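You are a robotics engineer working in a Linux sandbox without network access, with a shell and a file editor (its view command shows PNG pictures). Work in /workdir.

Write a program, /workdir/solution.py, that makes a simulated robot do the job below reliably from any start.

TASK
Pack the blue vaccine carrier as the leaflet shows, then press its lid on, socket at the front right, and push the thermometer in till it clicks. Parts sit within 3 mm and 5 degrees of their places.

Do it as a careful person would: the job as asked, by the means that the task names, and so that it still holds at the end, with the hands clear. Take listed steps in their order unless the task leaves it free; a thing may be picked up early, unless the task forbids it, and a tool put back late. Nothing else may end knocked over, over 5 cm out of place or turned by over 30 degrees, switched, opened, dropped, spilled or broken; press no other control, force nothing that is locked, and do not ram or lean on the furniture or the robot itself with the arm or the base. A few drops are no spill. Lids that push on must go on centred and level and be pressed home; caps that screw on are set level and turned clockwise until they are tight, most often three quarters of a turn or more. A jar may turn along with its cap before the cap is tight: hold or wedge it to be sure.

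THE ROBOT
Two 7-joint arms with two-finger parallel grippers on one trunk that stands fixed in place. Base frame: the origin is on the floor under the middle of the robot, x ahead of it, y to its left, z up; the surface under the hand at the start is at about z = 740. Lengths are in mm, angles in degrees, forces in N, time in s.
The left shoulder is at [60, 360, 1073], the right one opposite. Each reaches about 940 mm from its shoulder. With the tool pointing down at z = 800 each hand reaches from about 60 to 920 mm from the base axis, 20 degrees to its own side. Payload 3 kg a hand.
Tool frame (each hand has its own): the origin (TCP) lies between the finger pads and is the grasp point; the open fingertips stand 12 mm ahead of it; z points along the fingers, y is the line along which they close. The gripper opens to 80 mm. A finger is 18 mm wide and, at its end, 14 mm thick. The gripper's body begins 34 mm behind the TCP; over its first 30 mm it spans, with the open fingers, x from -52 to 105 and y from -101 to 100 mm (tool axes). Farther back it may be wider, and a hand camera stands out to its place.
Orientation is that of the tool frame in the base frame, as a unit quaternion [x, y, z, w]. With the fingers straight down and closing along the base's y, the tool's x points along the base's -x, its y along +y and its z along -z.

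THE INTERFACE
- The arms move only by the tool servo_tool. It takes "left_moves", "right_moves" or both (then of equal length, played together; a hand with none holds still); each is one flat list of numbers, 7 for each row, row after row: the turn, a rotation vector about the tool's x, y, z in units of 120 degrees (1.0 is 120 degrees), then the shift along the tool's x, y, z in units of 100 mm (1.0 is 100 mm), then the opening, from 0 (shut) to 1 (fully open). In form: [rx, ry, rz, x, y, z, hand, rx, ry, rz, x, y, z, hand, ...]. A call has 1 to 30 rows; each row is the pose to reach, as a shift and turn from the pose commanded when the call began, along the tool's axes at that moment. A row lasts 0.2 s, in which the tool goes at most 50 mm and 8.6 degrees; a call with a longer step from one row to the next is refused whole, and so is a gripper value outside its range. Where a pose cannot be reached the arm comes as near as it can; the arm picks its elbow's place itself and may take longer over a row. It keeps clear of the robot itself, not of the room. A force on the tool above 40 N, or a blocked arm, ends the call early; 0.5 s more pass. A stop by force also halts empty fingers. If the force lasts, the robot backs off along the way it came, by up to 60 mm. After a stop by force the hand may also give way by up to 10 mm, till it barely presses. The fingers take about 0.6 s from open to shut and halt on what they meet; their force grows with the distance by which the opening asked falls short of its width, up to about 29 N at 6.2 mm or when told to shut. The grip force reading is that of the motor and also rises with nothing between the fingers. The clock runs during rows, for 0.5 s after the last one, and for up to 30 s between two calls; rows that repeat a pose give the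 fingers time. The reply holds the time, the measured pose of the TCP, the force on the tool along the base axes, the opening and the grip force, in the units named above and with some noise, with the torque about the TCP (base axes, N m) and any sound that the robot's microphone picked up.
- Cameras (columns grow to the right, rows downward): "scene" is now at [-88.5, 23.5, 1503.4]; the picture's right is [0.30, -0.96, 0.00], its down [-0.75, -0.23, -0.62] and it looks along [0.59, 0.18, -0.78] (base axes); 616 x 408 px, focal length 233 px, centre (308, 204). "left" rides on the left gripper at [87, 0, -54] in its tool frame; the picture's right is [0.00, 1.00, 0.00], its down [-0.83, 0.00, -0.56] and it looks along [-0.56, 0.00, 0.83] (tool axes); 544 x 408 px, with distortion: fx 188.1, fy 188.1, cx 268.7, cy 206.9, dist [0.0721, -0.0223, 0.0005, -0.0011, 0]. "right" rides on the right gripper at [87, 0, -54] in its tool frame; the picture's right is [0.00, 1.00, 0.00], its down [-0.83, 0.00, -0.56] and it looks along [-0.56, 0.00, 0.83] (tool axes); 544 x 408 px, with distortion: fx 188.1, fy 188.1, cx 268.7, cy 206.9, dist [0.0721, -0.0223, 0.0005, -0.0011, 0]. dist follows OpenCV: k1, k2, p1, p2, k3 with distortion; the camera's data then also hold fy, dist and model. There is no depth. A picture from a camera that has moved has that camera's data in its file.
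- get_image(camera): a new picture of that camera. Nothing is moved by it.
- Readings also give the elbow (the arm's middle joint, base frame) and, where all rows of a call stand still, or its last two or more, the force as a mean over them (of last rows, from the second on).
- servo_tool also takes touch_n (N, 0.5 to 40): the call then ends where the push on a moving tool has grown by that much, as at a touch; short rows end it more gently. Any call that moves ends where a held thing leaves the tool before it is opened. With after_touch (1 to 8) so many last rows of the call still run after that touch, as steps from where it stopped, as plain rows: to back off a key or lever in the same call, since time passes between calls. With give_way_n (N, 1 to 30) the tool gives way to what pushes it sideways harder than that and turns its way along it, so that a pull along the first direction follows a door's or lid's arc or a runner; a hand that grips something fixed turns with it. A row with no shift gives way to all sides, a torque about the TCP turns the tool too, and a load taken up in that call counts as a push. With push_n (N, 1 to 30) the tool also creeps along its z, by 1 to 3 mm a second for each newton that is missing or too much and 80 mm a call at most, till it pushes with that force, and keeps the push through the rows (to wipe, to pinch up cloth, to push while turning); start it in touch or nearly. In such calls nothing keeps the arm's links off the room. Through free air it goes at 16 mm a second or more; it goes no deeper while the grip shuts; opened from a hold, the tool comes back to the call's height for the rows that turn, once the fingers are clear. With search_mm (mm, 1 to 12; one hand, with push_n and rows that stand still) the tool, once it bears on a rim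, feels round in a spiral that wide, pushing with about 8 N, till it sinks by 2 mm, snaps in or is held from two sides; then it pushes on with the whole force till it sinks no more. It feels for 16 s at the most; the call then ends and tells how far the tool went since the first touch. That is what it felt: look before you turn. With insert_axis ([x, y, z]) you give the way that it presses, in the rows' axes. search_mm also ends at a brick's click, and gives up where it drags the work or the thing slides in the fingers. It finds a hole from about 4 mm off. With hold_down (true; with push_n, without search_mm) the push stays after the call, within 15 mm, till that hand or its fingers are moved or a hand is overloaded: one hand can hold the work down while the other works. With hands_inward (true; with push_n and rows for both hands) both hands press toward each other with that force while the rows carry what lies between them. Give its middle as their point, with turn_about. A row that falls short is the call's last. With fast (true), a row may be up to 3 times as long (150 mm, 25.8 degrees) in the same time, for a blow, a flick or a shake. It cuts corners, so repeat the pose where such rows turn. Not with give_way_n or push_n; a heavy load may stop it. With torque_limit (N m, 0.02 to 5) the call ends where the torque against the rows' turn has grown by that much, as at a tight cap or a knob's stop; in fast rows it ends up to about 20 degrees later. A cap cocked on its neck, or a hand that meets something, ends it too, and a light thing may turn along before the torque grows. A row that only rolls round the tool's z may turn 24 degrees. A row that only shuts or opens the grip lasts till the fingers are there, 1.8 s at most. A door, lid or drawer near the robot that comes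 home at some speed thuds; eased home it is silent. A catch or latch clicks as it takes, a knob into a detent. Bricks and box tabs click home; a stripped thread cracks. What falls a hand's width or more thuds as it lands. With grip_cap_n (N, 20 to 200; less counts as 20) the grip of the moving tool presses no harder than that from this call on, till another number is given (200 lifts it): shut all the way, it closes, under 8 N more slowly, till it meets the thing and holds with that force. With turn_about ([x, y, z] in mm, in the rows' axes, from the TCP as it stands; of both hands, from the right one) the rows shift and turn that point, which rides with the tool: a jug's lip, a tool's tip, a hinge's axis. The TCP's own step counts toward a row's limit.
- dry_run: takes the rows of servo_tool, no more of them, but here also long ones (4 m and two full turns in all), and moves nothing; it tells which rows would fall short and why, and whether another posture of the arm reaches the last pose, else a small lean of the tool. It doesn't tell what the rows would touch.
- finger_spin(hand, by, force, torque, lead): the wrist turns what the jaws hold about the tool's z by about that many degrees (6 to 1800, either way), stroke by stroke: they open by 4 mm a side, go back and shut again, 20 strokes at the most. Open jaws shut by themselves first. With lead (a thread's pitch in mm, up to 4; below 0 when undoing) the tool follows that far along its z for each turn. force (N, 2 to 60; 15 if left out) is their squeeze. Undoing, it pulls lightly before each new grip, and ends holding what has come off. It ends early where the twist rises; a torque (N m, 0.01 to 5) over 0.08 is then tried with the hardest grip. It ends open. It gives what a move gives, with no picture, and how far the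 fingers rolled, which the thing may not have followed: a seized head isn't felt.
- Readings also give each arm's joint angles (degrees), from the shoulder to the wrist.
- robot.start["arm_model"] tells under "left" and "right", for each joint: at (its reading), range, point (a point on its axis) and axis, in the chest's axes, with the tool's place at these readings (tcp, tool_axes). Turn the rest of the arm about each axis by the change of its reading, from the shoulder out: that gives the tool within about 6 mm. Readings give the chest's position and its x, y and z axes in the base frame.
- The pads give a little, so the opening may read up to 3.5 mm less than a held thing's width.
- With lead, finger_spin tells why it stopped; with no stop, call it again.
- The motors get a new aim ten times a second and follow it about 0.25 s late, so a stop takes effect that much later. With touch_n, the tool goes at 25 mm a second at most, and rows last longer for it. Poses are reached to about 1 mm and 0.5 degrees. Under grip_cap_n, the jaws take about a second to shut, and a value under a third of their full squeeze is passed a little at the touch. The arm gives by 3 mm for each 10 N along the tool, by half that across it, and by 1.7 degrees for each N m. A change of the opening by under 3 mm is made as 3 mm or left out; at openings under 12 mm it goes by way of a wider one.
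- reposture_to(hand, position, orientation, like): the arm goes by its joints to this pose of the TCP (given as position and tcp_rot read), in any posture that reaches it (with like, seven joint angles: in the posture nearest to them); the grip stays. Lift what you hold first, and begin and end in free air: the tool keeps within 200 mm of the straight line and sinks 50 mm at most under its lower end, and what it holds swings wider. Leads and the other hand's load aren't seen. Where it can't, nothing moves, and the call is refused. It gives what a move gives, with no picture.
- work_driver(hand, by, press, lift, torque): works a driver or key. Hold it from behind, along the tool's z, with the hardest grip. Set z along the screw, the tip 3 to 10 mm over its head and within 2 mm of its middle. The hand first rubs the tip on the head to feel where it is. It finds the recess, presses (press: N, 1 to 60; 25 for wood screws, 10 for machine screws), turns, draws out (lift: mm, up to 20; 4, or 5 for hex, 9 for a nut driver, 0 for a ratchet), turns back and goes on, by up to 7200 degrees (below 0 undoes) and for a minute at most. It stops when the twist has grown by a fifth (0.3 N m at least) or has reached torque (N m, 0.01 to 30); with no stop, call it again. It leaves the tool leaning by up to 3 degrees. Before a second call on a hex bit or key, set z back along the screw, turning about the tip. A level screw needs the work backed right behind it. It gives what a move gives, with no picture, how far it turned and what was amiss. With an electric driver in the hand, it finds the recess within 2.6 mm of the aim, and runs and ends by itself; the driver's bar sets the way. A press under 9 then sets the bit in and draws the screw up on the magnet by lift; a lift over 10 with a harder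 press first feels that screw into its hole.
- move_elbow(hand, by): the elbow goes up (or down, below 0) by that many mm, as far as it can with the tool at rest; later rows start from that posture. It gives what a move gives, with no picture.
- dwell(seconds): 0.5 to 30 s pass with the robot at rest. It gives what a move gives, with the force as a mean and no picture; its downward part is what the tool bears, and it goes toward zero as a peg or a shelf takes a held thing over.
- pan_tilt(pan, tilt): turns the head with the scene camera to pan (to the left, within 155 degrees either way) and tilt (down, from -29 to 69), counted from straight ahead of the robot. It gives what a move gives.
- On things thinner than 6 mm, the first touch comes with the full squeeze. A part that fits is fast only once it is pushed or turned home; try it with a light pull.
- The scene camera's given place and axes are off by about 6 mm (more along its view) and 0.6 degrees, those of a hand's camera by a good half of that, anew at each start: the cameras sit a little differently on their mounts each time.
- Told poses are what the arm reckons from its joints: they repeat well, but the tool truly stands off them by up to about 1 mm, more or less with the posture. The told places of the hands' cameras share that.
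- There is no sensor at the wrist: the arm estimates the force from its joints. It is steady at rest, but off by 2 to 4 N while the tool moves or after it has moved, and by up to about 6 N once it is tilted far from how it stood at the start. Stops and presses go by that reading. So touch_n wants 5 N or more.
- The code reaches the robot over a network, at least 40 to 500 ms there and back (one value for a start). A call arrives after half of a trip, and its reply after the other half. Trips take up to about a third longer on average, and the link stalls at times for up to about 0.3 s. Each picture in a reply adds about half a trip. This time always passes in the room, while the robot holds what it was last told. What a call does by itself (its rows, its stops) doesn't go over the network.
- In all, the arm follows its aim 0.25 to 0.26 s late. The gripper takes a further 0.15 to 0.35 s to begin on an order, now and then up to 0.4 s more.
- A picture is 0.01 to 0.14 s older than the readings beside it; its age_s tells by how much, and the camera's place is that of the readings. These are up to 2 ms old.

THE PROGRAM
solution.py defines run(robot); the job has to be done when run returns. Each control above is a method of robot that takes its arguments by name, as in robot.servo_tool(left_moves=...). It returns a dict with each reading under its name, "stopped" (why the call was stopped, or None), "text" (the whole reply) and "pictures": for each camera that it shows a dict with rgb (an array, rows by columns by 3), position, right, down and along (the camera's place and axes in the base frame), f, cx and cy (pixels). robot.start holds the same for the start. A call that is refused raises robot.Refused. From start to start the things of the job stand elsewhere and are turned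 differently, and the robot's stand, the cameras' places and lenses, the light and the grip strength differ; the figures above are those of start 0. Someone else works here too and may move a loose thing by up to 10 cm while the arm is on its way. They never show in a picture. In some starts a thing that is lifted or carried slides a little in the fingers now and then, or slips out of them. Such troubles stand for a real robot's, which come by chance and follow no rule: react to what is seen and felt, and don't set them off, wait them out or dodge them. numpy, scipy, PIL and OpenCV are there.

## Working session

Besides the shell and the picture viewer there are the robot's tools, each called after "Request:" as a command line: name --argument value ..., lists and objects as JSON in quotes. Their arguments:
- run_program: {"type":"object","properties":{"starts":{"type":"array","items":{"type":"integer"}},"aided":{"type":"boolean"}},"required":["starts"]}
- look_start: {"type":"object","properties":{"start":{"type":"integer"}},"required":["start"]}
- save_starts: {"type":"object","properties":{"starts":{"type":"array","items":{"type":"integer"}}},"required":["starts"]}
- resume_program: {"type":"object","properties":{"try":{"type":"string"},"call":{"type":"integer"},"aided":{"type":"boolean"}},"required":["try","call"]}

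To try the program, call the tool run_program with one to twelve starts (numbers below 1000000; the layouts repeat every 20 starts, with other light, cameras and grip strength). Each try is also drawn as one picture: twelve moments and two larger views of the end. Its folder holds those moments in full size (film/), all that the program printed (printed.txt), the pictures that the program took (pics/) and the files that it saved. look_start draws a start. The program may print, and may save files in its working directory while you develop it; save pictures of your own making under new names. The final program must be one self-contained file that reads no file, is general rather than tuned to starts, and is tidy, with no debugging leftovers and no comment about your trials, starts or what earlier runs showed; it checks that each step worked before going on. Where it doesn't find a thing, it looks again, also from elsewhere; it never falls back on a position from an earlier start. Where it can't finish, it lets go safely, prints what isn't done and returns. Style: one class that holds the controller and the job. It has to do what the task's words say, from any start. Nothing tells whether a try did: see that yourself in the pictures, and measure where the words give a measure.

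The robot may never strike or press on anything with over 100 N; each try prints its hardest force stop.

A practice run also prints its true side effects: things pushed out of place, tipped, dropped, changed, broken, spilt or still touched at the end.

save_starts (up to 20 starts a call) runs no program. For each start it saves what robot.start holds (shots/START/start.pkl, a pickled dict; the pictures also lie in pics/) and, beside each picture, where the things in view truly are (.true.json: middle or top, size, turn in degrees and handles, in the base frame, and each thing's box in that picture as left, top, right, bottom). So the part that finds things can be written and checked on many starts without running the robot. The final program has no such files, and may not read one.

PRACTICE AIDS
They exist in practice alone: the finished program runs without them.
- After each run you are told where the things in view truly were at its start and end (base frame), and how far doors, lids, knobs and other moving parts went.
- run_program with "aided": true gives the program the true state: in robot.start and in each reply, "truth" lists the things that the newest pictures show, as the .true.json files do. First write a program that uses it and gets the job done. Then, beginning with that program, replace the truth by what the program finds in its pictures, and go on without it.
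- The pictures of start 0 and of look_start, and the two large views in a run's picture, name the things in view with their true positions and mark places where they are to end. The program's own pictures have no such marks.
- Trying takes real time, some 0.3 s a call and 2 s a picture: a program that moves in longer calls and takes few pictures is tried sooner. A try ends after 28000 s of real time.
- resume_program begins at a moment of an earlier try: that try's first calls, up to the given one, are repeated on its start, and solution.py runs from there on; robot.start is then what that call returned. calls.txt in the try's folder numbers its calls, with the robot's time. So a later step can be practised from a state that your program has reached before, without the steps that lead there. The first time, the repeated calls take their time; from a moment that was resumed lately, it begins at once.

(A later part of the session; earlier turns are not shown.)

```bash
cd /workdir && ls && wc -l src/*.py && cat src/a_geometry.py src/b_models.py
```

```text
__pycache__
aided1.py
aided2.py
build.py
cal.pkl
calib.py
core0.py
dev.py
geo.py
mont.py
mounts.pkl
o1.txt
o2.txt
pics
runs
shots
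show.py
solution.py
src
start0
t1.py
t10.py
t11.py
t12.py
t13.py
t14.py
t15.py
t16.py
t17.py
t18.py
t2.py
t20.py
t21.py
t22.py
t23.py
t24.py
t25.py
t26.py
t27.py
t28.py
t29.py
t3.py
t30.py
t31.py
t32.py
t33.py
t34.py
t4.py
t5.py
t6.py
t7.py
t8.py
t9.py
tools_show.py
tune.py
vt.py
  102 src/a_geometry.py
   45 src/b_models.py
  285 src/c_vision.py
   35 src/d_hand.py
  591 src/e_job.py
   45 src/z_dev.py
 1103 total
from itertools import product
from types import SimpleNamespace

import cv2
import numpy as np
from numpy.linalg import inv, norm
from scipy.ndimage import gaussian_filter1d, maximum_filter, maximum_filter1d
from scipy.spatial.transform import Rotation


# ---------------------------------------------------------------- poses (4 x 4, mm and degrees)

DOWN = np.diag([-1.0, 1.0, -1.0])


def rot(axis, angle):
    return Rotation.from_euler(axis, angle, degrees=True).as_matrix()


def spin(vector):
    return Rotation.from_rotvec(vector, degrees=True).as_matrix()


def frame(place=(0, 0, 0), axes=np.eye(3)):
    pose = np.eye(4)
    pose[:3, :3], pose[:3, 3] = axes, place
    return pose


def upright(place, yaw=0.0):
    return frame(place, rot('z', yaw))


def tool(place, yaw=0.0, pitch=0.0):
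    """Fingers down; a negative pitch lifts the camera's side."""
    return frame(place, rot('z', yaw) @ rot('y', -pitch) @ DOWN)


def nudge(step):
    """The pose for three shifts and a rotation vector."""
    return frame(step[:3], spin(step[3:6]))


def raised(pose, by):
    return frame((0, 0, by)) @ pose


def at_height(pose, z):
    return raised(pose, z - pose[2, 3])


def apply(pose, points):
    return np.asarray(points, float) @ pose[:3, :3].T + pose[:3, 3]


def wrap(angle, period=360):
    return (angle + period / 2) % period - period / 2


def yaw_of(pose):
    return np.degrees(np.arctan2(pose[1, 0] - pose[0, 1], pose[0, 0] + pose[1, 1]))


def tilt_of(pose):
    return np.degrees(np.arccos(np.clip(pose[2, 2], -1, 1)))


def turn_of(pose):
    return Rotation.from_matrix(pose[:3, :3]).as_rotvec(degrees=True)


def heading(vector):
    return np.degrees(np.arctan2(vector[1], vector[0]))


def block(x0, x1, y0, y1, z0, z1):
    return np.array([[x, y, z] for x in (x0, x1) for y in (y0, y1) for z in (z0, z1)], float)


def drum(radius, z0, z1, x=0.0, y=0.0):
    angles = np.radians(np.arange(0, 360, 10))
    return np.array([[x + radius * np.cos(a), y + radius * np.sin(a), z] for a in angles for z in (z0, z1)])


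def square(half, z0, z1):
    return block(-half, half, -half, half, z0, z1)


def all_round(points):
    return [points @ rot('z', angle).T for angle in (0, 90, 180, 270)]


def bevelled(hx, hy, z0, z1, bevel):
    return np.vstack([block(-x, x, -y, y, z0 + z, z1 - z)
                      for x, y, z in ((hx, hy - bevel, bevel), (hx - bevel, hy, bevel), (hx - bevel, hy - bevel, 0))])


def turned(*rings):
    """A round body from (radius, height) pairs."""
    return np.vstack([drum(radius, z, z)[::2] for radius, z in rings])


# ---------------------------------------------------------------- the things, each with its origin at its foot

TABLE, TRAY = 740.0, 744.0
CUPS = [(x, y) for x in (-26, 26) for y in (-26, 26)]
SOCKET = (-60.0, -60.0)
COUNT = {'carrier': 1, 'lid': 1, 'pack': 4, 'rack': 1, 'vial': 4, 'foam': 1, 'dial': 1}
PERIOD = {'carrier': 90, 'lid': 360, 'pack': 180, 'rack': 90, 'vial': 1, 'foam': 90, 'dial': 1}

# Ways to rest: (tilt, height of the foot).
RESTS = {'carrier': [(0, TABLE)], 'lid': [(0, TRAY)], 'pack': [(0, TRAY)], 'rack': [(0, TRAY)], 'vial': [(0, TRAY)],
         'foam': [(0, TRAY)], 'dial': [(0, TRAY + 1), (41, TRAY + 3)]}

# Convex bodies, for what hides what and for what the hand would meet.
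SOLIDS = {
    'carrier': all_round(block(80.5, 92, -92, 92, 0, 137)) + all_round(block(90, 105, -105, 105, 0, 121))
               + all_round(block(50.5, 80, 50.5, 80, 0, 108)) + all_round(block(48, 50, -50, 50, 0, 54)),
    'pack': [block(-13.5, 13.5, -49, 49, 0, 66), drum(10, 66, 86)],
    'rack': [square(46, 0, 4), drum(9, 62, 81), drum(4, 0, 62)] + [drum(16, 0, 24, *cup) for cup in CUPS],
    'vial': [drum(12, 0, 38), drum(10.7, 38, 54)],
    'foam': [square(78.5, 0, 13.5), drum(12, 0, 32)],
    'lid': [square(105, 0, 32), block(-8, 8, -50, 50, 0, 64), drum(11, 0, 50, *SOCKET)],
    'dial': [drum(23, 17, 29)],
}

# Convex shapes whose outlines show: (corners, colour channel, +1 or -1 if it is higher or lower inside, else 0).
OUTLINES = {
    'carrier': [(np.vstack([square(90.2, 121, 137), square(92.2, 132, 132)]), 'blue', -1),
                (square(104.85, 3.5, 122.3), 'blue', 1), (square(82.9, 137, 137), 'any', 0),
                (square(79.9, 132.5, 132.5), 'any', 0), (square(50.3, 53.5, 53.5), 'any', 0)],
    'pack': [(turned((10.1, 69.6), (10.1, 84.3), (9.6, 85.5)), 'blue', 1),
             (bevelled(13.4, 48.8, 0, 69.6, 3.4), 'any', 0)],
    'rack': [(square(45.55, 2.8, 4.8), 'yellow', 1), (drum(9.2, 63.3, 79.6), 'any', 0)]
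            + [(drum(16.2, 24, 24, *cup), 'any', 0) for cup in CUPS],
    'vial': [(drum(10.6, 51, 53.1), 'red', 1), (turned((11.6, 0), (12.35, 2.5), (12.35, 31.5)), 'any', 0)],
    'foam': [(drum(11.9, 14.5, 31.5), 'light', 1), (bevelled(78.5, 78.5, 0, 14, 1), 'any', 0)],
    'lid': [(square(105, 9, 32), 'blue', 1), (block(38.5, 80, -75, 75, 32.2, 32.2), 'blue', -1),
            (np.vstack([bevelled(7.9, 49.4, 50.3, 63.4, 1.5), block(-5.8, 5.8, -45, 45, 32, 32)]), 'blue', -1),
            (drum(10.75, 34.5, 49.9, *SOCKET), 'blue', -1)],
    'dial': [(drum(22.6, 28.4, 28.4), 'light', 1), (turned((22.4, 15.7), (23, 16.7), (23, 26), (22.4, 28.8)), 'any', 0)],
}

FINGER_SHAPES = [block(-9.5, 9.5, -1, 14, -8, 13),
                 np.vstack([block(-10, 10, 2, 15, -6, -6), block(-12, 12, 8, 30, -36, -36)])]
```

```bash
cd /workdir && cat src/c_vision.py src/d_hand.py
```

```text
# ---------------------------------------------------------------- pictures

def make_view(picture, mount, width):
    """A hand camera's picture with its colour channels and the part of it that the gripper leaves free."""
    left, _, right = np.linalg.svd(np.array([picture['right'], picture['down'], picture['along']]).T)
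    told = frame(picture['position'], left @ right)
    light = (picture['rgb'].astype(np.float32) / 255) ** GAMMA
    view = SimpleNamespace(
        told=told, eye=told @ mount, focal=picture['f'], centre=np.array([picture['cx'], picture['cy']]),
        lens=picture['dist'], free=np.zeros(light.shape[:2], np.uint8),
        colours=cv2.GaussianBlur(light, (0, 0), 0.6) + (DARK / 255) ** GAMMA)
    view.free[4:-36, 4:-4] = 1
    for shape in FINGER_SHAPES:
        for side in (1, -1):
            corners = apply(inv(CAMERA @ mount), (shape + (0, width / 2, 0)) * (1, side, 1))
            cv2.fillConvexPoly(view.free, cv2.convexHull(to_pixels(view, corners).astype(np.int32)), 0)
    view.free = cv2.erode(view.free, np.ones((5, 5), np.uint8))
    return view


CAMERA = frame((87, 0, -54), np.array([[0, 1, 0], [-0.8269, 0, -0.5624], [-0.5624, 0, 0.8269]]).T)
GAMMA, DARK = 2.2, 25
CHANNELS = {'light': (1 / 3, 1 / 3, 1 / 3), 'blue': (-1, 0, 1), 'red': (1, -1, 0), 'yellow': (0.5, 0.5, -1)}


def to_pixels(view, points):
    """Points in the camera's axes, seen through its lens."""
    x, y = np.moveaxis(points[..., :2] / np.maximum(points[..., 2:], 1.0), -1, 0)
    k1, k2, p1, p2, _ = view.lens
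    r2 = np.minimum(x * x + y * y, 3.2)
    swell = 1 + k1 * r2 + k2 * r2 * r2
    return np.stack([x * swell + 2 * p1 * x * y + p2 * (r2 + 2 * x * x),
                     y * swell + p1 * (r2 + 2 * y * y) + 2 * p2 * x * y], -1) * view.focal + view.centre


def project(view, points):
    return to_pixels(view, (points - view.eye[:3, 3]) @ view.eye[:3, :3])


def sample(image, pixels, order=cv2.INTER_LINEAR):
    return cv2.remap(image, pixels.astype(np.float32), None, order)


FACETS = np.array([rot('z', angle)[:, 0] for angle in range(0, 360, 30)] + [(0, 0, 1), (0, 0, -1)])
EXTENTS = {kind: np.array([(solid @ FACETS.T).max(0) for solid in solids]) for kind, solids in SOLIDS.items()}


def hidden(eye, points, kind, pose, margin):
    """Which points lie behind a thing that is grown by margin."""
    back = inv(pose)
    start = FACETS @ apply(back, eye)
    run = apply(back, points) @ FACETS.T - start + 1e-9
    share = (EXTENTS[kind][:, None] + margin - start) / run
    enter = np.where(run < 0, share, 0).max(-1)
    return (enter < np.minimum(np.where(run > 0, share, 1).min(-1), 1)).any(0)


def trace(view, kind, pose, others):
    """Visible points on a thing's outlines: their places on it, outward normals in the picture, outline numbers."""
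    to_camera = inv(view.eye) @ pose
    points, tangents, numbers = [np.zeros((0, 3))], [np.zeros((0, 3))], [np.zeros(0, int)]
    for number, (corners, _, _) in enumerate(OUTLINES[kind]):
        seen = apply(to_camera, corners)
        if seen[:, 2].min() < 5:
            continue
        flat = seen[:, :2] / seen[:, 2:] * view.focal
        ring = cv2.convexHull(flat.astype(np.float32), returnPoints=False)[:, 0]
        after = np.roll(ring, -1)
        lengths = norm(flat[after] - flat[ring], axis=1)
        count = int(np.clip(6 * lengths.sum() ** 0.42, 16, 120))
        along = np.interp((np.arange(count) + 0.5) / count * lengths.sum(), np.r_[0, lengths.cumsum()],
                          np.arange(len(ring) + 1))
        side = along.astype(int)
        step = corners[after[side]] - corners[ring[side]]
        points.append(corners[ring[side]] + (along % 1)[:, None] * step)
        tangents.append(step / norm(step, axis=1, keepdims=True))
        numbers.append(np.full(count, number))
    points, tangents, numbers = map(np.concatenate, (points, tangents, numbers))
    if len(points):
        world = apply(pose, points)
        keep = sample(view.free, project(view, world)[None], cv2.INTER_NEAREST)[0] > 0
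        for other, place, margin in [(kind, pose, -1.2)] + [(*thing, 1.5) for thing in others]:
            keep[keep] = ~hidden(view.eye[:3, 3], world[keep], other, place, margin)
        points, tangents, numbers = points[keep], tangents[keep], numbers[keep]
    step = to_pixels(view, apply(to_camera, points + 0.3 * tangents)) - to_pixels(view, apply(to_camera, points))
    return points, step[:, ::-1] * (1, -1) / (norm(step, axis=1, keepdims=True) + 1e-9), numbers


STRIDE = 0.5


def edge_profiles(view, kind, pixels, normals, numbers, reach):
    """Along each normal, to reach pixels either way: belief in an edge of the expected colour, and its steepness."""
    offsets = np.arange(-reach - 2 * STRIDE, reach + 2.5 * STRIDE, STRIDE)
    lines = pixels[:, None] + offsets[:, None] * normals[:, None]
    across = normals[:, None, ::-1] * (1, -1)
    colours = sum(sample(view.colours, lines + shift * across) for shift in (-1.6, -0.8, 0, 0.8, 1.6))
    level = gaussian_filter1d(colours, 10, axis=1, mode='nearest')
    fall = (colours[:, :-4] - colours[:, 4:]) / level[:, 2:-2] / GAMMA
    steep = norm(fall, axis=-1)
    strength = 0.7 * steep
    for number, (_, channel, sign) in enumerate(OUTLINES[kind]):
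        if sign:
            strength[numbers == number] = np.maximum(fall[numbers == number] @ CHANNELS[channel] * sign, 0)
    belief = strength ** 2 / (strength ** 2 + FAINT ** 2)
    return belief, steep * belief


FAINT = 0.06


def measure(views, kind, pose, pivot, others, reach):
    """A thing's edge profiles in some views, and how far they move per step about the pivot and per step of the eye."""
    found = []
    for view in views:
        points, normals, numbers = trace(view, kind, pose, others)
        if not len(points):
            continue
        seen = apply(inv(view.eye) @ pose, points)
        pixels = to_pixels(view, seen)
        slope = np.stack([((to_pixels(view, seen + 0.1 * axis) - pixels) * normals).sum(1) * 10
                          for axis in np.eye(3)], 1)
        own, arms = slope @ (inv(view.eye) @ pivot)[:3, :3], apply(inv(pivot) @ pose, points)
        rates = np.hstack([own, np.radians(np.cross(arms, own)), -slope, -np.radians(np.cross(seen, slope))])
        found.append((*edge_profiles(view, kind, pixels, normals, numbers, reach), rates, numbers))
    if not found:
        return None
    belief, steep, rates, numbers = map(np.concatenate, zip(*found))
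    return SimpleNamespace(belief=belief, steep=steep, rates=rates, numbers=numbers)


def best_guess(edges, spread):
    """The step within spread that lays the outlines on the most edges, by a narrowing random search."""
    random = np.random.default_rng(0)
    rates = edges.rates[:, :6]
    peaks = edges.belief * (edges.steep >= maximum_filter1d(edges.steep, 5))
    middle, rows = (peaks.shape[1] - 1) / 2, np.arange(len(peaks))
    pool, scale = np.zeros((1, 6)), spread
    for blur in (4.0, 2.5, 1.5):
        table = gaussian_filter1d(maximum_filter1d(peaks, int(blur) // 2 * 2 + 1), blur / 2)
        table[:, [0, -1]] = 0
        steps = np.vstack([pool, pool[random.integers(len(pool), size=900)] + random.normal(size=(900, 6)) * scale])
        columns = np.clip(steps @ rates.T / STRIDE + middle + 0.5, 0, 2 * middle).astype(int)
        score = table[rows, columns].mean(1) - 0.004 * ((steps / (spread + 1e-9)) ** 2).sum(1)
        pool = steps[np.argsort(-score)[:12]]
        scale = np.minimum(scale, 0.25 * blur / (np.abs(rates).mean(0) + 1e-9))
    return pool[0]


def nearest_edges(edges):
    """Offset of the steepest edge in each profile, and the belief in it."""
    rows, width = np.arange(len(edges.steep)), edges.steep.shape[1]
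    top = edges.steep.argmax(1)
    inner = np.clip(top, 1, width - 2)
    before, peak, after = (edges.steep[rows, inner + k] for k in (-1, 0, 1))
    fine = np.clip(0.5 * (before - after) / np.minimum(before - 2 * peak + after, -1e-9), -1, 1)
    return (inner + fine - (width - 1) / 2) * STRIDE, edges.belief[rows, inner] * (top == inner)


def best_step(edges, mean, spread):
    """The step, about mean and within spread, that lays the outlines on their edges, by robust least squares.

    Blur makes outlines look a little larger or smaller than they are, so each may also swell as a whole.
    """
    offsets, trust = nearest_edges(edges)
    rates = edges.rates[:, :len(mean)]
    scaled = np.hstack([rates * spread, SWELL * np.eye(edges.numbers.max() + 1)[edges.numbers]])
    wanted, weights = offsets - rates @ mean, trust
    for _ in range(6):
        step = np.linalg.solve(scaled.T * weights @ scaled + STIFF * np.eye(scaled.shape[1]), scaled.T * weights @ wanted)
        weights = trust / (1 + ((wanted - scaled @ step) / 0.5) ** 2)
    return mean + step[:len(mean)] * spread


SWELL, STIFF = 0.6, 1.5


def fit(views, kind, guess, spread, others=(), pivot=None, reaches=(14, 6, 2.5, 2), stress=0.5):
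    """Lay a thing's outlines on the edges, its pose free by spread along and about the pivot's axes.

    Gives the pose and how well it fits: the share of the visible points that have an edge, as a geometric mean
    of the first outline (weighted by stress) and all the others.
    """
    pivot = upright(apply(guess, anchor(kind))) if pivot is None else pivot
    own, spread, step = inv(pivot) @ guess, np.array(spread, float), np.zeros(6)
    for reach in reaches:
        edges = measure(views, kind, pivot @ nudge(step) @ own, pivot @ nudge(step), others, reach)
        if edges is None:
            return guess, 0.0
        if reach > 3:
            near = 0.4 * reach / (np.abs(edges.rates[:, :6]).mean(0) + 1e-9)
            step = step + best_guess(edges, np.minimum(spread, near))
        else:
            step = step + best_step(edges, -step, spread)
    offsets, trust = nearest_edges(edges)
    hits, main = trust * (np.abs(offsets) < 1.0), edges.numbers == 0
    fit.parts = [hits[part].sum() / (part.sum() + 6) for part in (main, ~main)]
    return pivot @ nudge(step) @ own, float(fit.parts[0] ** stress * fit.parts[1] ** (1 - stress))


def calibrate(views, carrier):
    """How a camera truly sits on its mount, and the carrier's pose, from several views of the carrier."""
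    spread, step = np.array([30, 30, 0, 0, 0, 10, 2.5, 2.5, 2.5, 0.35, 0.35, 0.35]), np.zeros(12)
    for reach in (10, 7, 5, 3, 2, 2, 2):
        pose = carrier @ nudge(step)
        edges = measure(views, 'carrier', pose, pose, (), reach)
        if reach > 2:
            edges.belief[edges.numbers > 1] = 0
        step = step + best_step(edges, -step, spread)
        for view in views:
            view.eye = view.told @ nudge(step[6:])
    return nudge(step[6:]), carrier @ nudge(step)


def refit(view, kind, guess, spread, others=(), pivot=None, stress=0.5):
    """As fit, for a thing that is most likely where it was: a far-off pose is taken only if it fits clearly better."""
    near = fit([view], kind, guess, spread, others, pivot, (3, 2.5, 2, 2), stress)
    far = fit([view], kind, guess, spread, others, pivot, (20, 10, 5, 2.5, 2, 2), stress)
    return far if far[1] > near[1] + 0.03 else near


def anchor(kind):
    """The middle of the top of a thing's first outline."""
    return np.array([0, 0, OUTLINES[kind][0][0][:, 2].max()])


def likely_spots(view, kind, area, count):
    """Places (and yaws) where the picture, laid flat at a thing's height, has the colour pattern of its top."""
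    cell, channel = 2.5, OUTLINES[kind][0][1]
    xs, ys = np.meshgrid(np.arange(*area[:2], cell), np.arange(*area[2:], cell))
    places = np.dstack([xs, ys, np.full(xs.shape, TRAY + anchor(kind)[2])])
    pixels = project(view, places)
    shown = (sample(view.free, pixels, cv2.INTER_NEAREST) > 0) & ((places - view.eye[:3, 3]) @ view.eye[:3, 2] > 20)
    flat = np.log(sample(view.colours, pixels) + 1e-6) @ np.float32(CHANNELS[channel]) / GAMMA
    flat = np.tanh(4 * (cv2.GaussianBlur(flat, (0, 0), 1.2) - cv2.GaussianBlur(flat, (0, 0), 4))) * shown
    half = int(max(norm(corners[:, :2], axis=1).max() for corners, name, _ in OUTLINES[kind] if name == channel) / cell) + 10
    yaws = np.arange(0, PERIOD[kind], 5) if half > 25 else [0]
    scores = []
    for yaw in yaws:
        pattern = np.zeros((2 * half + 1,) * 2, np.float32)
        for corners, name, sign in OUTLINES[kind]:
            if name == channel:
                shape = np.round((corners @ rot('z', yaw).T)[:, :2] / cell + half).astype(np.int32)
                pattern += cv2.fillConvexPoly(np.zeros_like(pattern), cv2.convexHull(shape), sign)
        pattern = cv2.GaussianBlur(pattern, (0, 0), 1.5) - cv2.GaussianBlur(pattern, (0, 0), 4)
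        scores.append(cv2.filter2D(flat, -1, pattern / np.abs(pattern).sum(), borderType=cv2.BORDER_CONSTANT))
    best = np.max(scores, 0)
    peaks = np.argwhere((best == maximum_filter(best, 9)) & (best > 0.05))
    peaks = sorted(map(tuple, peaks), key=lambda peak: -best[peak])[:count]
    return [(places[peak], yaws[int(np.argmax([score[peak] for score in scores]))] if half > 25 else None)
            for peak in peaks]


def search(views, kind, area, others, rests):
    """Every thing of a kind that the views show in an area, resting in one of the given ways; the best first."""
    found, tried = [], []
    for view in views:
        for spot, seen_yaw in likely_spots(view, kind, area, 4 + 2 * COUNT[kind]):
            eye = view.eye[:3, 3]
            if any(norm(spot - other) < 8 for other in tried) or any(
                    hidden(eye, spot[None], *thing, 3.0)[0] for thing in others):
                continue
            tried.append(spot)
            for tilt, foot in rests:
                rest = frame((0, 0, foot), rot('y', tilt))
                top = apply(rest, anchor(kind))
                place = eye + (spot - eye) * (top[2] - eye[2]) / (spot[2] - eye[2])
                yaws = np.arange(0, 360 if tilt else PERIOD[kind], 20) if tilt or seen_yaw is None else [seen_yaw]
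                tries = [fit(views, kind, upright(place, yaw) @ frame(-top) @ rest, (4, 4, 1.5, 0, 0, 6), others,
                             reaches=(7, 2.5)) for yaw in yaws]
                pose = max(tries, key=lambda one: one[1])[0]
                pose, quality = fit(views, kind, pose, (3, 3, 1, 0, 0, 3), others, reaches=(3, 2.5, 2))
                found.append((pose, quality * (0.85 if tilt else 1.0)))
    return distinct(kind, found)


def distinct(kind, found):
    """The best of those fits that stand for one and the same thing, the best first."""
    kept = []
    for pose, quality in sorted(found, key=lambda one: -one[1]):
        if all(norm(apply(pose, anchor(kind)) - apply(other, anchor(kind))) > 18 for other, _ in kept):
            kept.append((pose, quality))
    return kept


# ---------------------------------------------------------------- room for the hand

def shell(x0, x1, y0, y1, z0, z1, step=6):
    """Points on the sides and the front of a box in the tool frame."""
    axes = [np.linspace(a, b, int(np.ceil((b - a) / step)) + 1) for a, b in ((x0, x1), (y0, y1), (z0, z1))]
    points = np.stack(np.meshgrid(*axes), -1).reshape(-1, 3)
    return points[np.isin(points[:, 0], (x0, x1)) | np.isin(points[:, 1], (y0, y1)) | (points[:, 2] == z1)]


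BODY = np.vstack([shell(-19, 19, -101, 101, -60, -34.5), shell(-32, 32, -103, 103, -130, -60, 10),
                  shell(-54, -30, -17, 17, -92, -46), shell(76, 118, -22, 22, -92, -47),
                  shell(30, 76, -15, 15, -100, -65, 10), shell(-50, 50, -50, 50, -250, -125, 14)])
FINGER = np.vstack([shell(-9, 9, 0, 14, -6, 12, 4), shell(-10.5, 10.5, 4, 26, -34, -6, 4)])
MAP_CORNER, MAP_SIZE = np.array([0.0, -900.0]), (1400, 1900)


def hand_points(opening):
    finger = FINGER + (0, opening / 2, 0)
    return np.vstack([BODY, finger, finger * (1, -1, 1)])


def height_map(things, margin):
    heights = np.full(MAP_SIZE[::-1], TRAY, np.float32)
    solids = [apply(pose, solid) for kind, pose in things for solid in SOLIDS[kind]]
    for solid in sorted(solids, key=lambda points: points[:, 2].max()):
        footprint = cv2.convexHull(np.round(solid[:, :2] - MAP_CORNER).astype(np.int32))
        cv2.fillConvexPoly(heights, footprint, float(solid[:, 2].max()))
    return cv2.dilate(heights, cv2.getStructuringElement(cv2.MORPH_ELLIPSE, (2 * margin + 1,) * 2))


def headroom(heights, points):
    cells = np.clip(np.round(points[:, :2] - MAP_CORNER).astype(int), 0, np.subtract(MAP_SIZE, 1))
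    return float((points[:, 2] - heights[cells[:, 1], cells[:, 0]]).min())
```

```bash
cd /workdir && sed -n 1,330p src/e_job.py
```

```text
# ---------------------------------------------------------------- the job

STEPS = ['pack'] * 4 + ['rack'] + ['vial'] * 4 + ['foam', 'lid', 'dial']
NAMES = {'pack': 'ice pack', 'rack': 'vial rack', 'vial': 'vial', 'foam': 'foam pad', 'lid': 'lid', 'dial': 'thermometer'}
SIDES = {'left': 1, 'right': -1}
USUAL_HAND = {'pack': 'left', 'lid': 'left', 'rack': 'right', 'vial': 'right', 'foam': 'right', 'dial': 'right'}

# Places in the carrier's frame (x away from the robot), as the leaflet shows them.
PLACES = {'pack': [upright(rot('z', yaw) @ (65.2, 0, 19.5), yaw) for yaw in (0, 90, 180, 270)],
          'rack': [upright((0, 0, 19.5))], 'vial': [upright((*cup, 24.5)) for cup in CUPS],
          'foam': [upright((0, 0, 108))], 'lid': [upright((0, 0, 125))], 'dial': [upright((*SOCKET, 160.5))]}

# Height of the pads' middle over the foot, width between the pads, opening to come down with.
GRIPS = {'pack': (81, 20, 44), 'rack': (79, 18, 44), 'vial': (55, 21, 40), 'foam': (25, 24, 50),
         'lid': (53, 16, 44), 'dial': (23, 46, 66)}
# How far above its seat a thing's foot enters the narrowest part of its way.
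GATES = {'pack': 40, 'rack': 40, 'vial': 0, 'foam': 34, 'lid': 22, 'dial': 24}
PITCHES = {'vial': (0,), 'lid': (0,), 'dial': (0, -10, -20, -30, -41, 10, 20, 30)}

# How far a held thing may have slid, along and about the tool's axes.
SLIDES = {'pack': (1.5, 0.5, 2, 1, 1.5, 4), 'rack': (1.5, 0.5, 2, 1, 2, 4), 'vial': (0.7, 0.4, 0.5, 0.4, 0.8, 0),
          'foam': (1.5, 0.2, 1.5, 0.3, 1, 4), 'lid': (1.5, 0.4, 1.5, 0.5, 1, 0.7), 'dial': (1.2, 0.3, 1.2, 1, 2, 0)}

# Pairs of points to look at, in the carrier's frame, when searching the table.
LOOKOUTS = [('left', ((-120, 270), (10, 350))), ('right', ((-80, -290), (70, -370))),
            ('left', ((-190, 400), (70, 230))), ('right', ((-170, -410), (130, -250))),
            ('left', ((-210, 110), (-180, -20))), ('right', ((-210, -160), (-180, -30)))]

SAFE_HEIGHT, RIM = 985.0, TABLE + 137


class Packer:
    """Finds the things with the hand cameras and packs the carrier, one checked step after another."""

    def __init__(self, robot):
        self.robot, self.state = robot, robot.start
        self.aim = {hand: self.measured(hand) for hand in SIDES}
        self.opening = dict.fromkeys(SIDES, 80.0)
        self.shoulder = {hand: np.add(self.state['arm_model'][hand]['point'][0], self.state['chest position'])
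                         for hand in SIDES}
        self.camera = {hand: frame(apply(inv(self.aim[hand]), self.state['pictures'][hand]['position']), CAMERA[:3, :3])
                       for hand in SIDES}
        self.mount = {hand: np.eye(4) for hand in SIDES}
        self.carrier = None
        self.loose = {kind: [] for kind in NAMES}
        self.packed = {kind: [] for kind in NAMES}
        self.free_spots = []
        self.searches = 0

    def note(self, *words):
        pass

    # ------------------------------------------------------------ moving the arms

    def measured(self, hand):
        return frame(self.state[hand + '_position'], Rotation.from_quat(self.state[hand + '_tcp_rot']).as_matrix())

    def wrist_yaw(self, hand, pose):
        """The tool's yaw, unwrapped within the wrist's range, and how far it is from that range's middle."""
        middle = heading(pose[:3, 3] - self.shoulder[hand]) - 45 * SIDES[hand]
        off = wrap(yaw_of(pose[:3, :3] @ DOWN) - middle)
        return middle + off, abs(off)

    def strain(self, hand, pose):
        """0 for a comfortable pose, more near the arm's limits, infinite beyond them."""
        along = pose[:3, 2]
        wrist = pose[:3, 3] - 207 * along - self.shoulder[hand]
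        outward = wrist - (wrist @ along) * along
        stretch, twist = norm(wrist - 88 * outward / norm(outward)), self.wrist_yaw(hand, pose)[1]
        if not 198 < stretch < 702 or twist > 150:
            return np.inf
        return max(0, stretch - 670) / 10 + max(0, 228 - stretch) / 3 + max(0, twist - 110) / 10

    def between(self, hand, start, end, step, turn):
        """Poses along a straight line that eases in and out, turning the way that the wrist can."""
        yaws = np.array([self.wrist_yaw(hand, pose)[0] for pose in (start, end)])
        leans = np.array([turn_of(rot('z', -yaw) @ pose[:3, :3] @ DOWN) for yaw, pose in zip(yaws, (start, end))])
        shift, swing, lean = end[:3, 3] - start[:3, 3], yaws[1] - yaws[0], leans[1] - leans[0]
        count = int(1.3 * max(norm(shift) / step, (abs(swing) + norm(lean)) / turn)) + 1
        shares = np.arange(1, count + 1) / count
        return [frame(start[:3, 3] + k * shift, rot('z', yaws[0] + k * swing) @ spin(leans[0] + k * lean) @ DOWN)
                for k in shares - 0.3 * np.sin(2 * np.pi * shares) / (2 * np.pi)]

    def route(self, hand, stops, step, turn):
        return [pose for start, end in zip([self.aim[hand], *stops], stops)
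                for pose in self.between(hand, start, end, step, turn)]

    def rows(self, hand, poses):
        changes = [inv(self.aim[hand]) @ pose for pose in poses]
        return {hand + '_moves': [float(value) for change in changes for value in
                                  (*turn_of(change) / 120, *change[:3, 3] / 100, self.opening[hand] / 80)]}

    def play(self, hand, poses, **options):
        """Run through the poses; False if the arm stopped or fell short."""
        while poses:
            count = 1
            while count < min(30, len(poses)) and norm(turn_of(inv(self.aim[hand]) @ poses[count])) < 160:
                count += 1
            self.state = self.robot.servo_tool(**self.rows(hand, poses[:count]), **options)
            self.aim[hand], poses = poses[count - 1], poses[count:]
            actual = self.measured(hand)
            miss = inv(self.aim[hand]) @ actual
            if self.state['stopped'] or norm(miss[:3, 3]) > 5 or norm(turn_of(miss)) > 2:
                self.aim[hand] = actual if norm(turn_of(miss)) > 1 else frame(actual[:3, 3], self.aim[hand][:3, :3])
                return False
        return True

    def go(self, hand, *stops, step=48, **options):
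        return self.play(hand, self.route(hand, stops, step, 8) + [stops[-1]], **options)

    def travel(self, hand, end, height=SAFE_HEIGHT, step=48):
        """Up, over and down."""
        stops = [at_height(pose, height) for pose in (self.aim[hand], end) if pose[2, 3] < height - 1]
        return self.go(hand, *stops, end, step=step)

    def rise(self, hand, height=SAFE_HEIGHT):
        if self.aim[hand][2, 3] < height - 1:
            self.go(hand, at_height(self.aim[hand], height), step=25)

    def jaws(self, hand, opening):
        self.opening[hand] = opening
        self.play(hand, [self.aim[hand]] * 3)
        return self.state[hand + '_gripper_width']

    def reachable(self, hand, *stops):
        return 'fall short' not in self.robot.dry_run(**self.rows(hand, self.route(hand, stops, 500, 90)))['text']

    def straighten(self, hand):
        """Bring an arm whose elbow has swung far round back to its plain posture."""
        joints = self.state[hand + '_joint angles']
        if abs(joints[2]) < 55:
            return
        self.rise(hand, 1060)
        pose, side = self.aim[hand], SIDES[hand]
        bearing = heading(pose[:3, 3] - self.shoulder[hand])
        like = (-side * bearing, 0, 0, joints[3], 0, joints[5], side * (self.wrist_yaw(hand, pose)[0] - bearing))
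        try:
            self.state = self.robot.reposture_to(
                hand=hand, position=pose[:3, 3].tolist(), like=[float(angle) for angle in like],
                orientation=Rotation.from_matrix(pose[:3, :3]).as_quat().tolist())
            self.aim[hand] = self.measured(hand)
        except self.robot.Refused:
            self.note('reposture refused')

    def park(self, hand):
        middle = 160 if self.carrier is None else self.carrier[1, 3]
        pose = tool((430, middle + (420 if hand == 'left' else -600), 1060), -60 * SIDES[hand])
        if norm(pose[:3, 3] - self.aim[hand][:3, 3]) > 120:
            self.opening[hand] = 80
            self.travel(hand, pose, 1030)
            self.straighten(hand)

    def make_way_for(self, hand):
        self.park('right' if hand == 'left' else 'left')

    # ------------------------------------------------------------ looking

    def snap(self, hand):
        picture = self.robot.get_image(camera=hand)['pictures'][hand]
        view = make_view(picture, self.mount[hand], self.state[hand + '_gripper_width'])
        view.tcp = view.told @ inv(self.camera[hand])
        miss = inv(self.aim[hand]) @ view.tcp
        share = 1.0 if norm(miss[:3, 3]) > 1.5 else 0.4
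        self.aim[hand] = self.aim[hand] @ nudge(share * np.r_[miss[:3, 3], turn_of(miss)])
        return view

    def look(self, hand, target, yaw, lean, distance, lowest=945.0):
        """A view of a point, from as near as the arm comes to the given direction (lean from straight down)."""
        pose = tool((0, 0, 0), yaw, lean - 34)
        eye = pose @ CAMERA
        pose[:3, 3] = target - distance * eye[:3, 2] - eye[:3, 3]
        pose[2, 3] = max(pose[2, 3], lowest)
        outward = (pose[:3, 3] - self.shoulder[hand]) * (1, 1, 0)
        for _ in range(20):
            if self.strain(hand, pose) > 1.5:
                eye = frame(10 * np.sign(450 - norm(outward)) * outward / norm(outward)) @ pose @ CAMERA
                sight = apply(inv(eye), target)
                pose = eye @ frame(axes=spin(np.degrees(np.cross((0, 0, 1), sight / norm(sight))))) @ inv(CAMERA)
                pose[2, 3] = max(pose[2, 3], lowest)
        self.opening[hand] = 80
        self.travel(hand, pose, min(pose[2, 3], SAFE_HEIGHT))
        return self.snap(hand)

    def things(self, without=None):
        known = [(kind, pose) for kind in NAMES for pose in self.loose[kind] if pose is not without]
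        known += [(kind, self.carrier @ pose) for kind in NAMES for pose in self.packed[kind]]
        return [('carrier', self.carrier)] + known

    def find_carrier(self, hand):
        """Search for the carrier from one place after another."""
        self.make_way_for(hand)
        for x, y in ((520, 170), (620, 60), (440, 270), (440, 40), (650, 260)):
            view = self.look(hand, (x, y, RIM), 0, 15, 260, 1060)
            for pose, _ in search([view], 'carrier', (280, 880, -200, 500), (), RESTS['carrier'])[:2]:
                quality = fit([view], 'carrier', pose, (4, 4, 5, 1, 1, 2), reaches=(6, 3, 2, 2))[1]
                self.note('carrier?', quality, pose[:2, 3])
                if quality > 0.42:
                    self.carrier = upright((*pose[:2, 3], TABLE), wrap(yaw_of(pose), 90))
                    return True
        return False

    def calibrate_camera(self, hand):
        self.make_way_for(hand)
        target = self.carrier[:3, 3] + (0, 0, 120)
        bearing = heading(target - self.shoulder[hand])
        views = [self.look(hand, target, bearing - SIDES[hand] * turn, lean, distance) for turn, lean, distance in
                 ((-55, 15, 210), (0, 5, 170), (0, 38, 230), (55, 15, 210), (100, 30, 210))]
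        mount, pose = calibrate(views, fit(views, 'carrier', self.carrier, (5, 5, 0, 0, 0, 2))[0])
        quality = fit(views, 'carrier', pose, (1, 1, 0, 0, 0, 0.5), reaches=(2, 2))[1]
        self.note('calibrated', hand, quality, mount[:3, 3], turn_of(mount))
        if quality > 0.45:
            self.mount[hand], self.carrier = mount, pose
        self.straighten(hand)
        return quality > 0.45

    def follow_carrier(self, view, cover=()):
        """Renew the carrier's pose from a view of it; once the lid is on, from the lid."""
        kind, place = ('lid', self.packed['lid'][0]) if self.packed['lid'] else ('carrier', np.eye(4))
        inside = [thing for thing in self.things()[1:] if thing[0] != kind] + list(cover)
        guess = at_height(self.carrier, TABLE) @ place
        pose, quality = refit(view, kind, guess, (4, 4, 0.3, 0, 0, 1.5), inside)
        self.note('follow', kind, quality, (pose - self.carrier @ place)[:3, 3])
        if quality < 0.33:
            x, y = guess[:2, 3]
            found = search([view], kind, (x - 270, x + 270, y - 270, y + 270), cover, [(0, guess[2, 3])])
            if not found or found[0][1] < 0.4:
                return False
            pose = upright(found[0][0][:3, 3], yaw_of(guess) + wrap(yaw_of(found[0][0]) - yaw_of(guess), PERIOD[kind]))
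        self.carrier = pose @ inv(place)
        return True

    def follow_rack(self, view, cover):
        """Refine the carrier's pose by the rack in it, so that the places for the vials lie on the cups."""
        place = PLACES['rack'][0]
        others = [thing for thing in self.things() if thing[0] != 'rack'] + cover
        pose, quality = fit([view], 'rack', at_height(self.carrier, TABLE) @ place, (1, 1, 0, 0, 0, 1), others,
                            reaches=(4, 2.5, 2, 2), stress=0)
        self.note('cups', 'rack', quality, pose, (pose - self.carrier @ place)[:3, 3])
        if quality > 0.3:
            self.carrier = pose @ inv(place)

    def look_into_carrier(self, hand, yaw=None):
        """A view of the carrier from above in which it was found again, or None."""
        yaw = self.wrist_yaw(hand, self.aim[hand])[0] if yaw is None else yaw
        top = 165 if self.packed['lid'] else 120
        for turn, distance in ((0, 190), (35, 260), (-35, 300)):
            facing = heading(self.carrier[:3, 3] - self.shoulder[hand]) + turn if turn else yaw
            view = self.look(hand, self.carrier[:3, 3] + (0, 0, top), facing, 10, distance, 975)
            if self.follow_carrier(view):
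                return view
        return None

    def find(self, *kinds):
        """Look for the things of these kinds that are not packed yet, from one lookout after another."""
        found = {kind: [] for kind in kinds}
        for kind in kinds:
            self.loose[kind] = []
        yaw, lean = ((0, 18), (25, 28), (-25, 12))[self.searches % 3]
        self.searches += 1
        for hand, targets in sorted(LOOKOUTS, key=lambda lookout: lookout[0] != USUAL_HAND[kinds[0]]):
            self.make_way_for(hand)
            points = apply(self.carrier, [(*target, 30) for target in targets])
            views = [self.look(hand, point, yaw, lean, 300) for point in points]
            x, y = points.mean(0)[:2]
            area = (max(x - 330, 150), min(x + 330, self.carrier[0, 3] + 330), y - 320, y + 320)
            for kind in kinds:
                wanted = COUNT[kind] - len(self.packed[kind])
                if len(self.loose[kind]) < wanted:
                    self.loose[kind] = []
                    results = search(views, kind, area, self.things(), RESTS[kind])
                    self.note('search', kind, [(pose[:2, 3].round(), round(tilt_of(pose)), round(q, 2)) for pose, q in results[:wanted + 2]])
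                    found[kind] = distinct(kind, found[kind] + [
                        (pose, quality) for pose, quality in results if quality > 0.42 and not self.at_carrier(pose)])
                    self.loose[kind] = [pose for pose, _ in found[kind][:wanted]]
            self.straighten(hand)
            if all(len(self.loose[kind]) + len(self.packed[kind]) == COUNT[kind] for kind in kinds):
                return

    def at_carrier(self, pose):
        return np.abs(apply(inv(self.carrier), pose[:3, 3])[:2]).max() < 105

    # ------------------------------------------------------------ planning a move

    def open_places(self, kind):
        return [place for place in PLACES[kind]
                if all(norm(place[:2, 3] - pose[:2, 3]) > 15 for pose in self.packed[kind])]

    def plans(self, kind, pose, goals, things):
        """Ways to take a thing and set it down at one of the goals without touching other things, the best first."""
        height, width, opening = GRIPS[kind]
        near_pick, near_put = height_map(things, 5), height_map(things, 2)
        wide, narrow = hand_points(opening), hand_points(width + 10)
        if tilt_of(pose) > 10:
            yaws = heading(pose[:3, 2]) + np.array([0, 180])
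        else:
            yaws = yaw_of(pose) + {'pack': np.array([0, 180]), 'lid': np.array([90, 270]),
                                   'foam': np.arange(6, 360, 90)}.get(kind, np.arange(0, 360, 15))
        plans, rated = [], {}
        for hand, yaw, pitch in product(SIDES, yaws, PITCHES.get(kind, (0, -6, -12, -18, -24, -30, 8, 15))):
            pick = tool(apply(pose, (0, 0, height)), yaw, pitch) @ frame((0, 0, -3))
            strain = max(self.strain(hand, raised(pick, lift)) for lift in (0, 50, 130))
            if strain == np.inf or headroom(near_pick, apply(pick, wide)) < 2:
                continue
            held = inv(pick) @ pose
            for goal, turn in product(goals, range(0, 360, max(PERIOD[kind], 15))):
                put = upright(goal[:3, 3], turn) @ frame(axes=goal[:3, :3]) @ inv(held)
                key = (hand, *np.round(put[:3, 3]), *np.round(put[:3, 0], 2))
                if key not in rated:
                    effort = max(self.strain(hand, raised(put, lift)) for lift in (0, 130))
                    drop = max(0, 1.5 - headroom(near_put, apply(put, narrow))) if effort < np.inf else 0
                    if kind == 'vial':
                        eye, mouth = raised(put @ CAMERA, drop)[:3, 3], apply(goal, [(0, 0, 25)])
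                        effort += 5 * any(hidden(eye, mouth, *thing, 4.0)[0] for thing in things)
                    rated[key] = effort, drop
                effort, drop = rated[key]
                if effort == np.inf or drop > {'vial': 26, 'pack': 16, 'rack': 16}.get(kind, 0):
                    continue
                first, second = self.wrist_yaw(hand, pick)[0], self.wrist_yaw(hand, put)[0]
                cost = (strain + effort + drop / 4 + tilt_of(put @ frame(axes=DOWN)) / 12 + abs(first - second) / 90
                        + (abs(first) + abs(second)) / 240 + 3 * (hand != USUAL_HAND[kind]))
                plans.append(SimpleNamespace(cost=cost, kind=kind, hand=hand, pose=pose, held=held, goal=put @ held,
                                             drop=drop, place=None))
        return sorted(plans, key=lambda plan: plan.cost)

    def first_reachable(self, plans):
        for plan in sorted(plans, key=lambda plan: plan.cost)[:24]:
            self.make_way_for(plan.hand)
            pick, put = plan.pose @ inv(plan.held), raised(plan.goal, plan.drop) @ inv(plan.held)
            height = self.carry_height(plan)
            if self.reachable(plan.hand, at_height(pick, SAFE_HEIGHT), pick, at_height(pick, height),
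```

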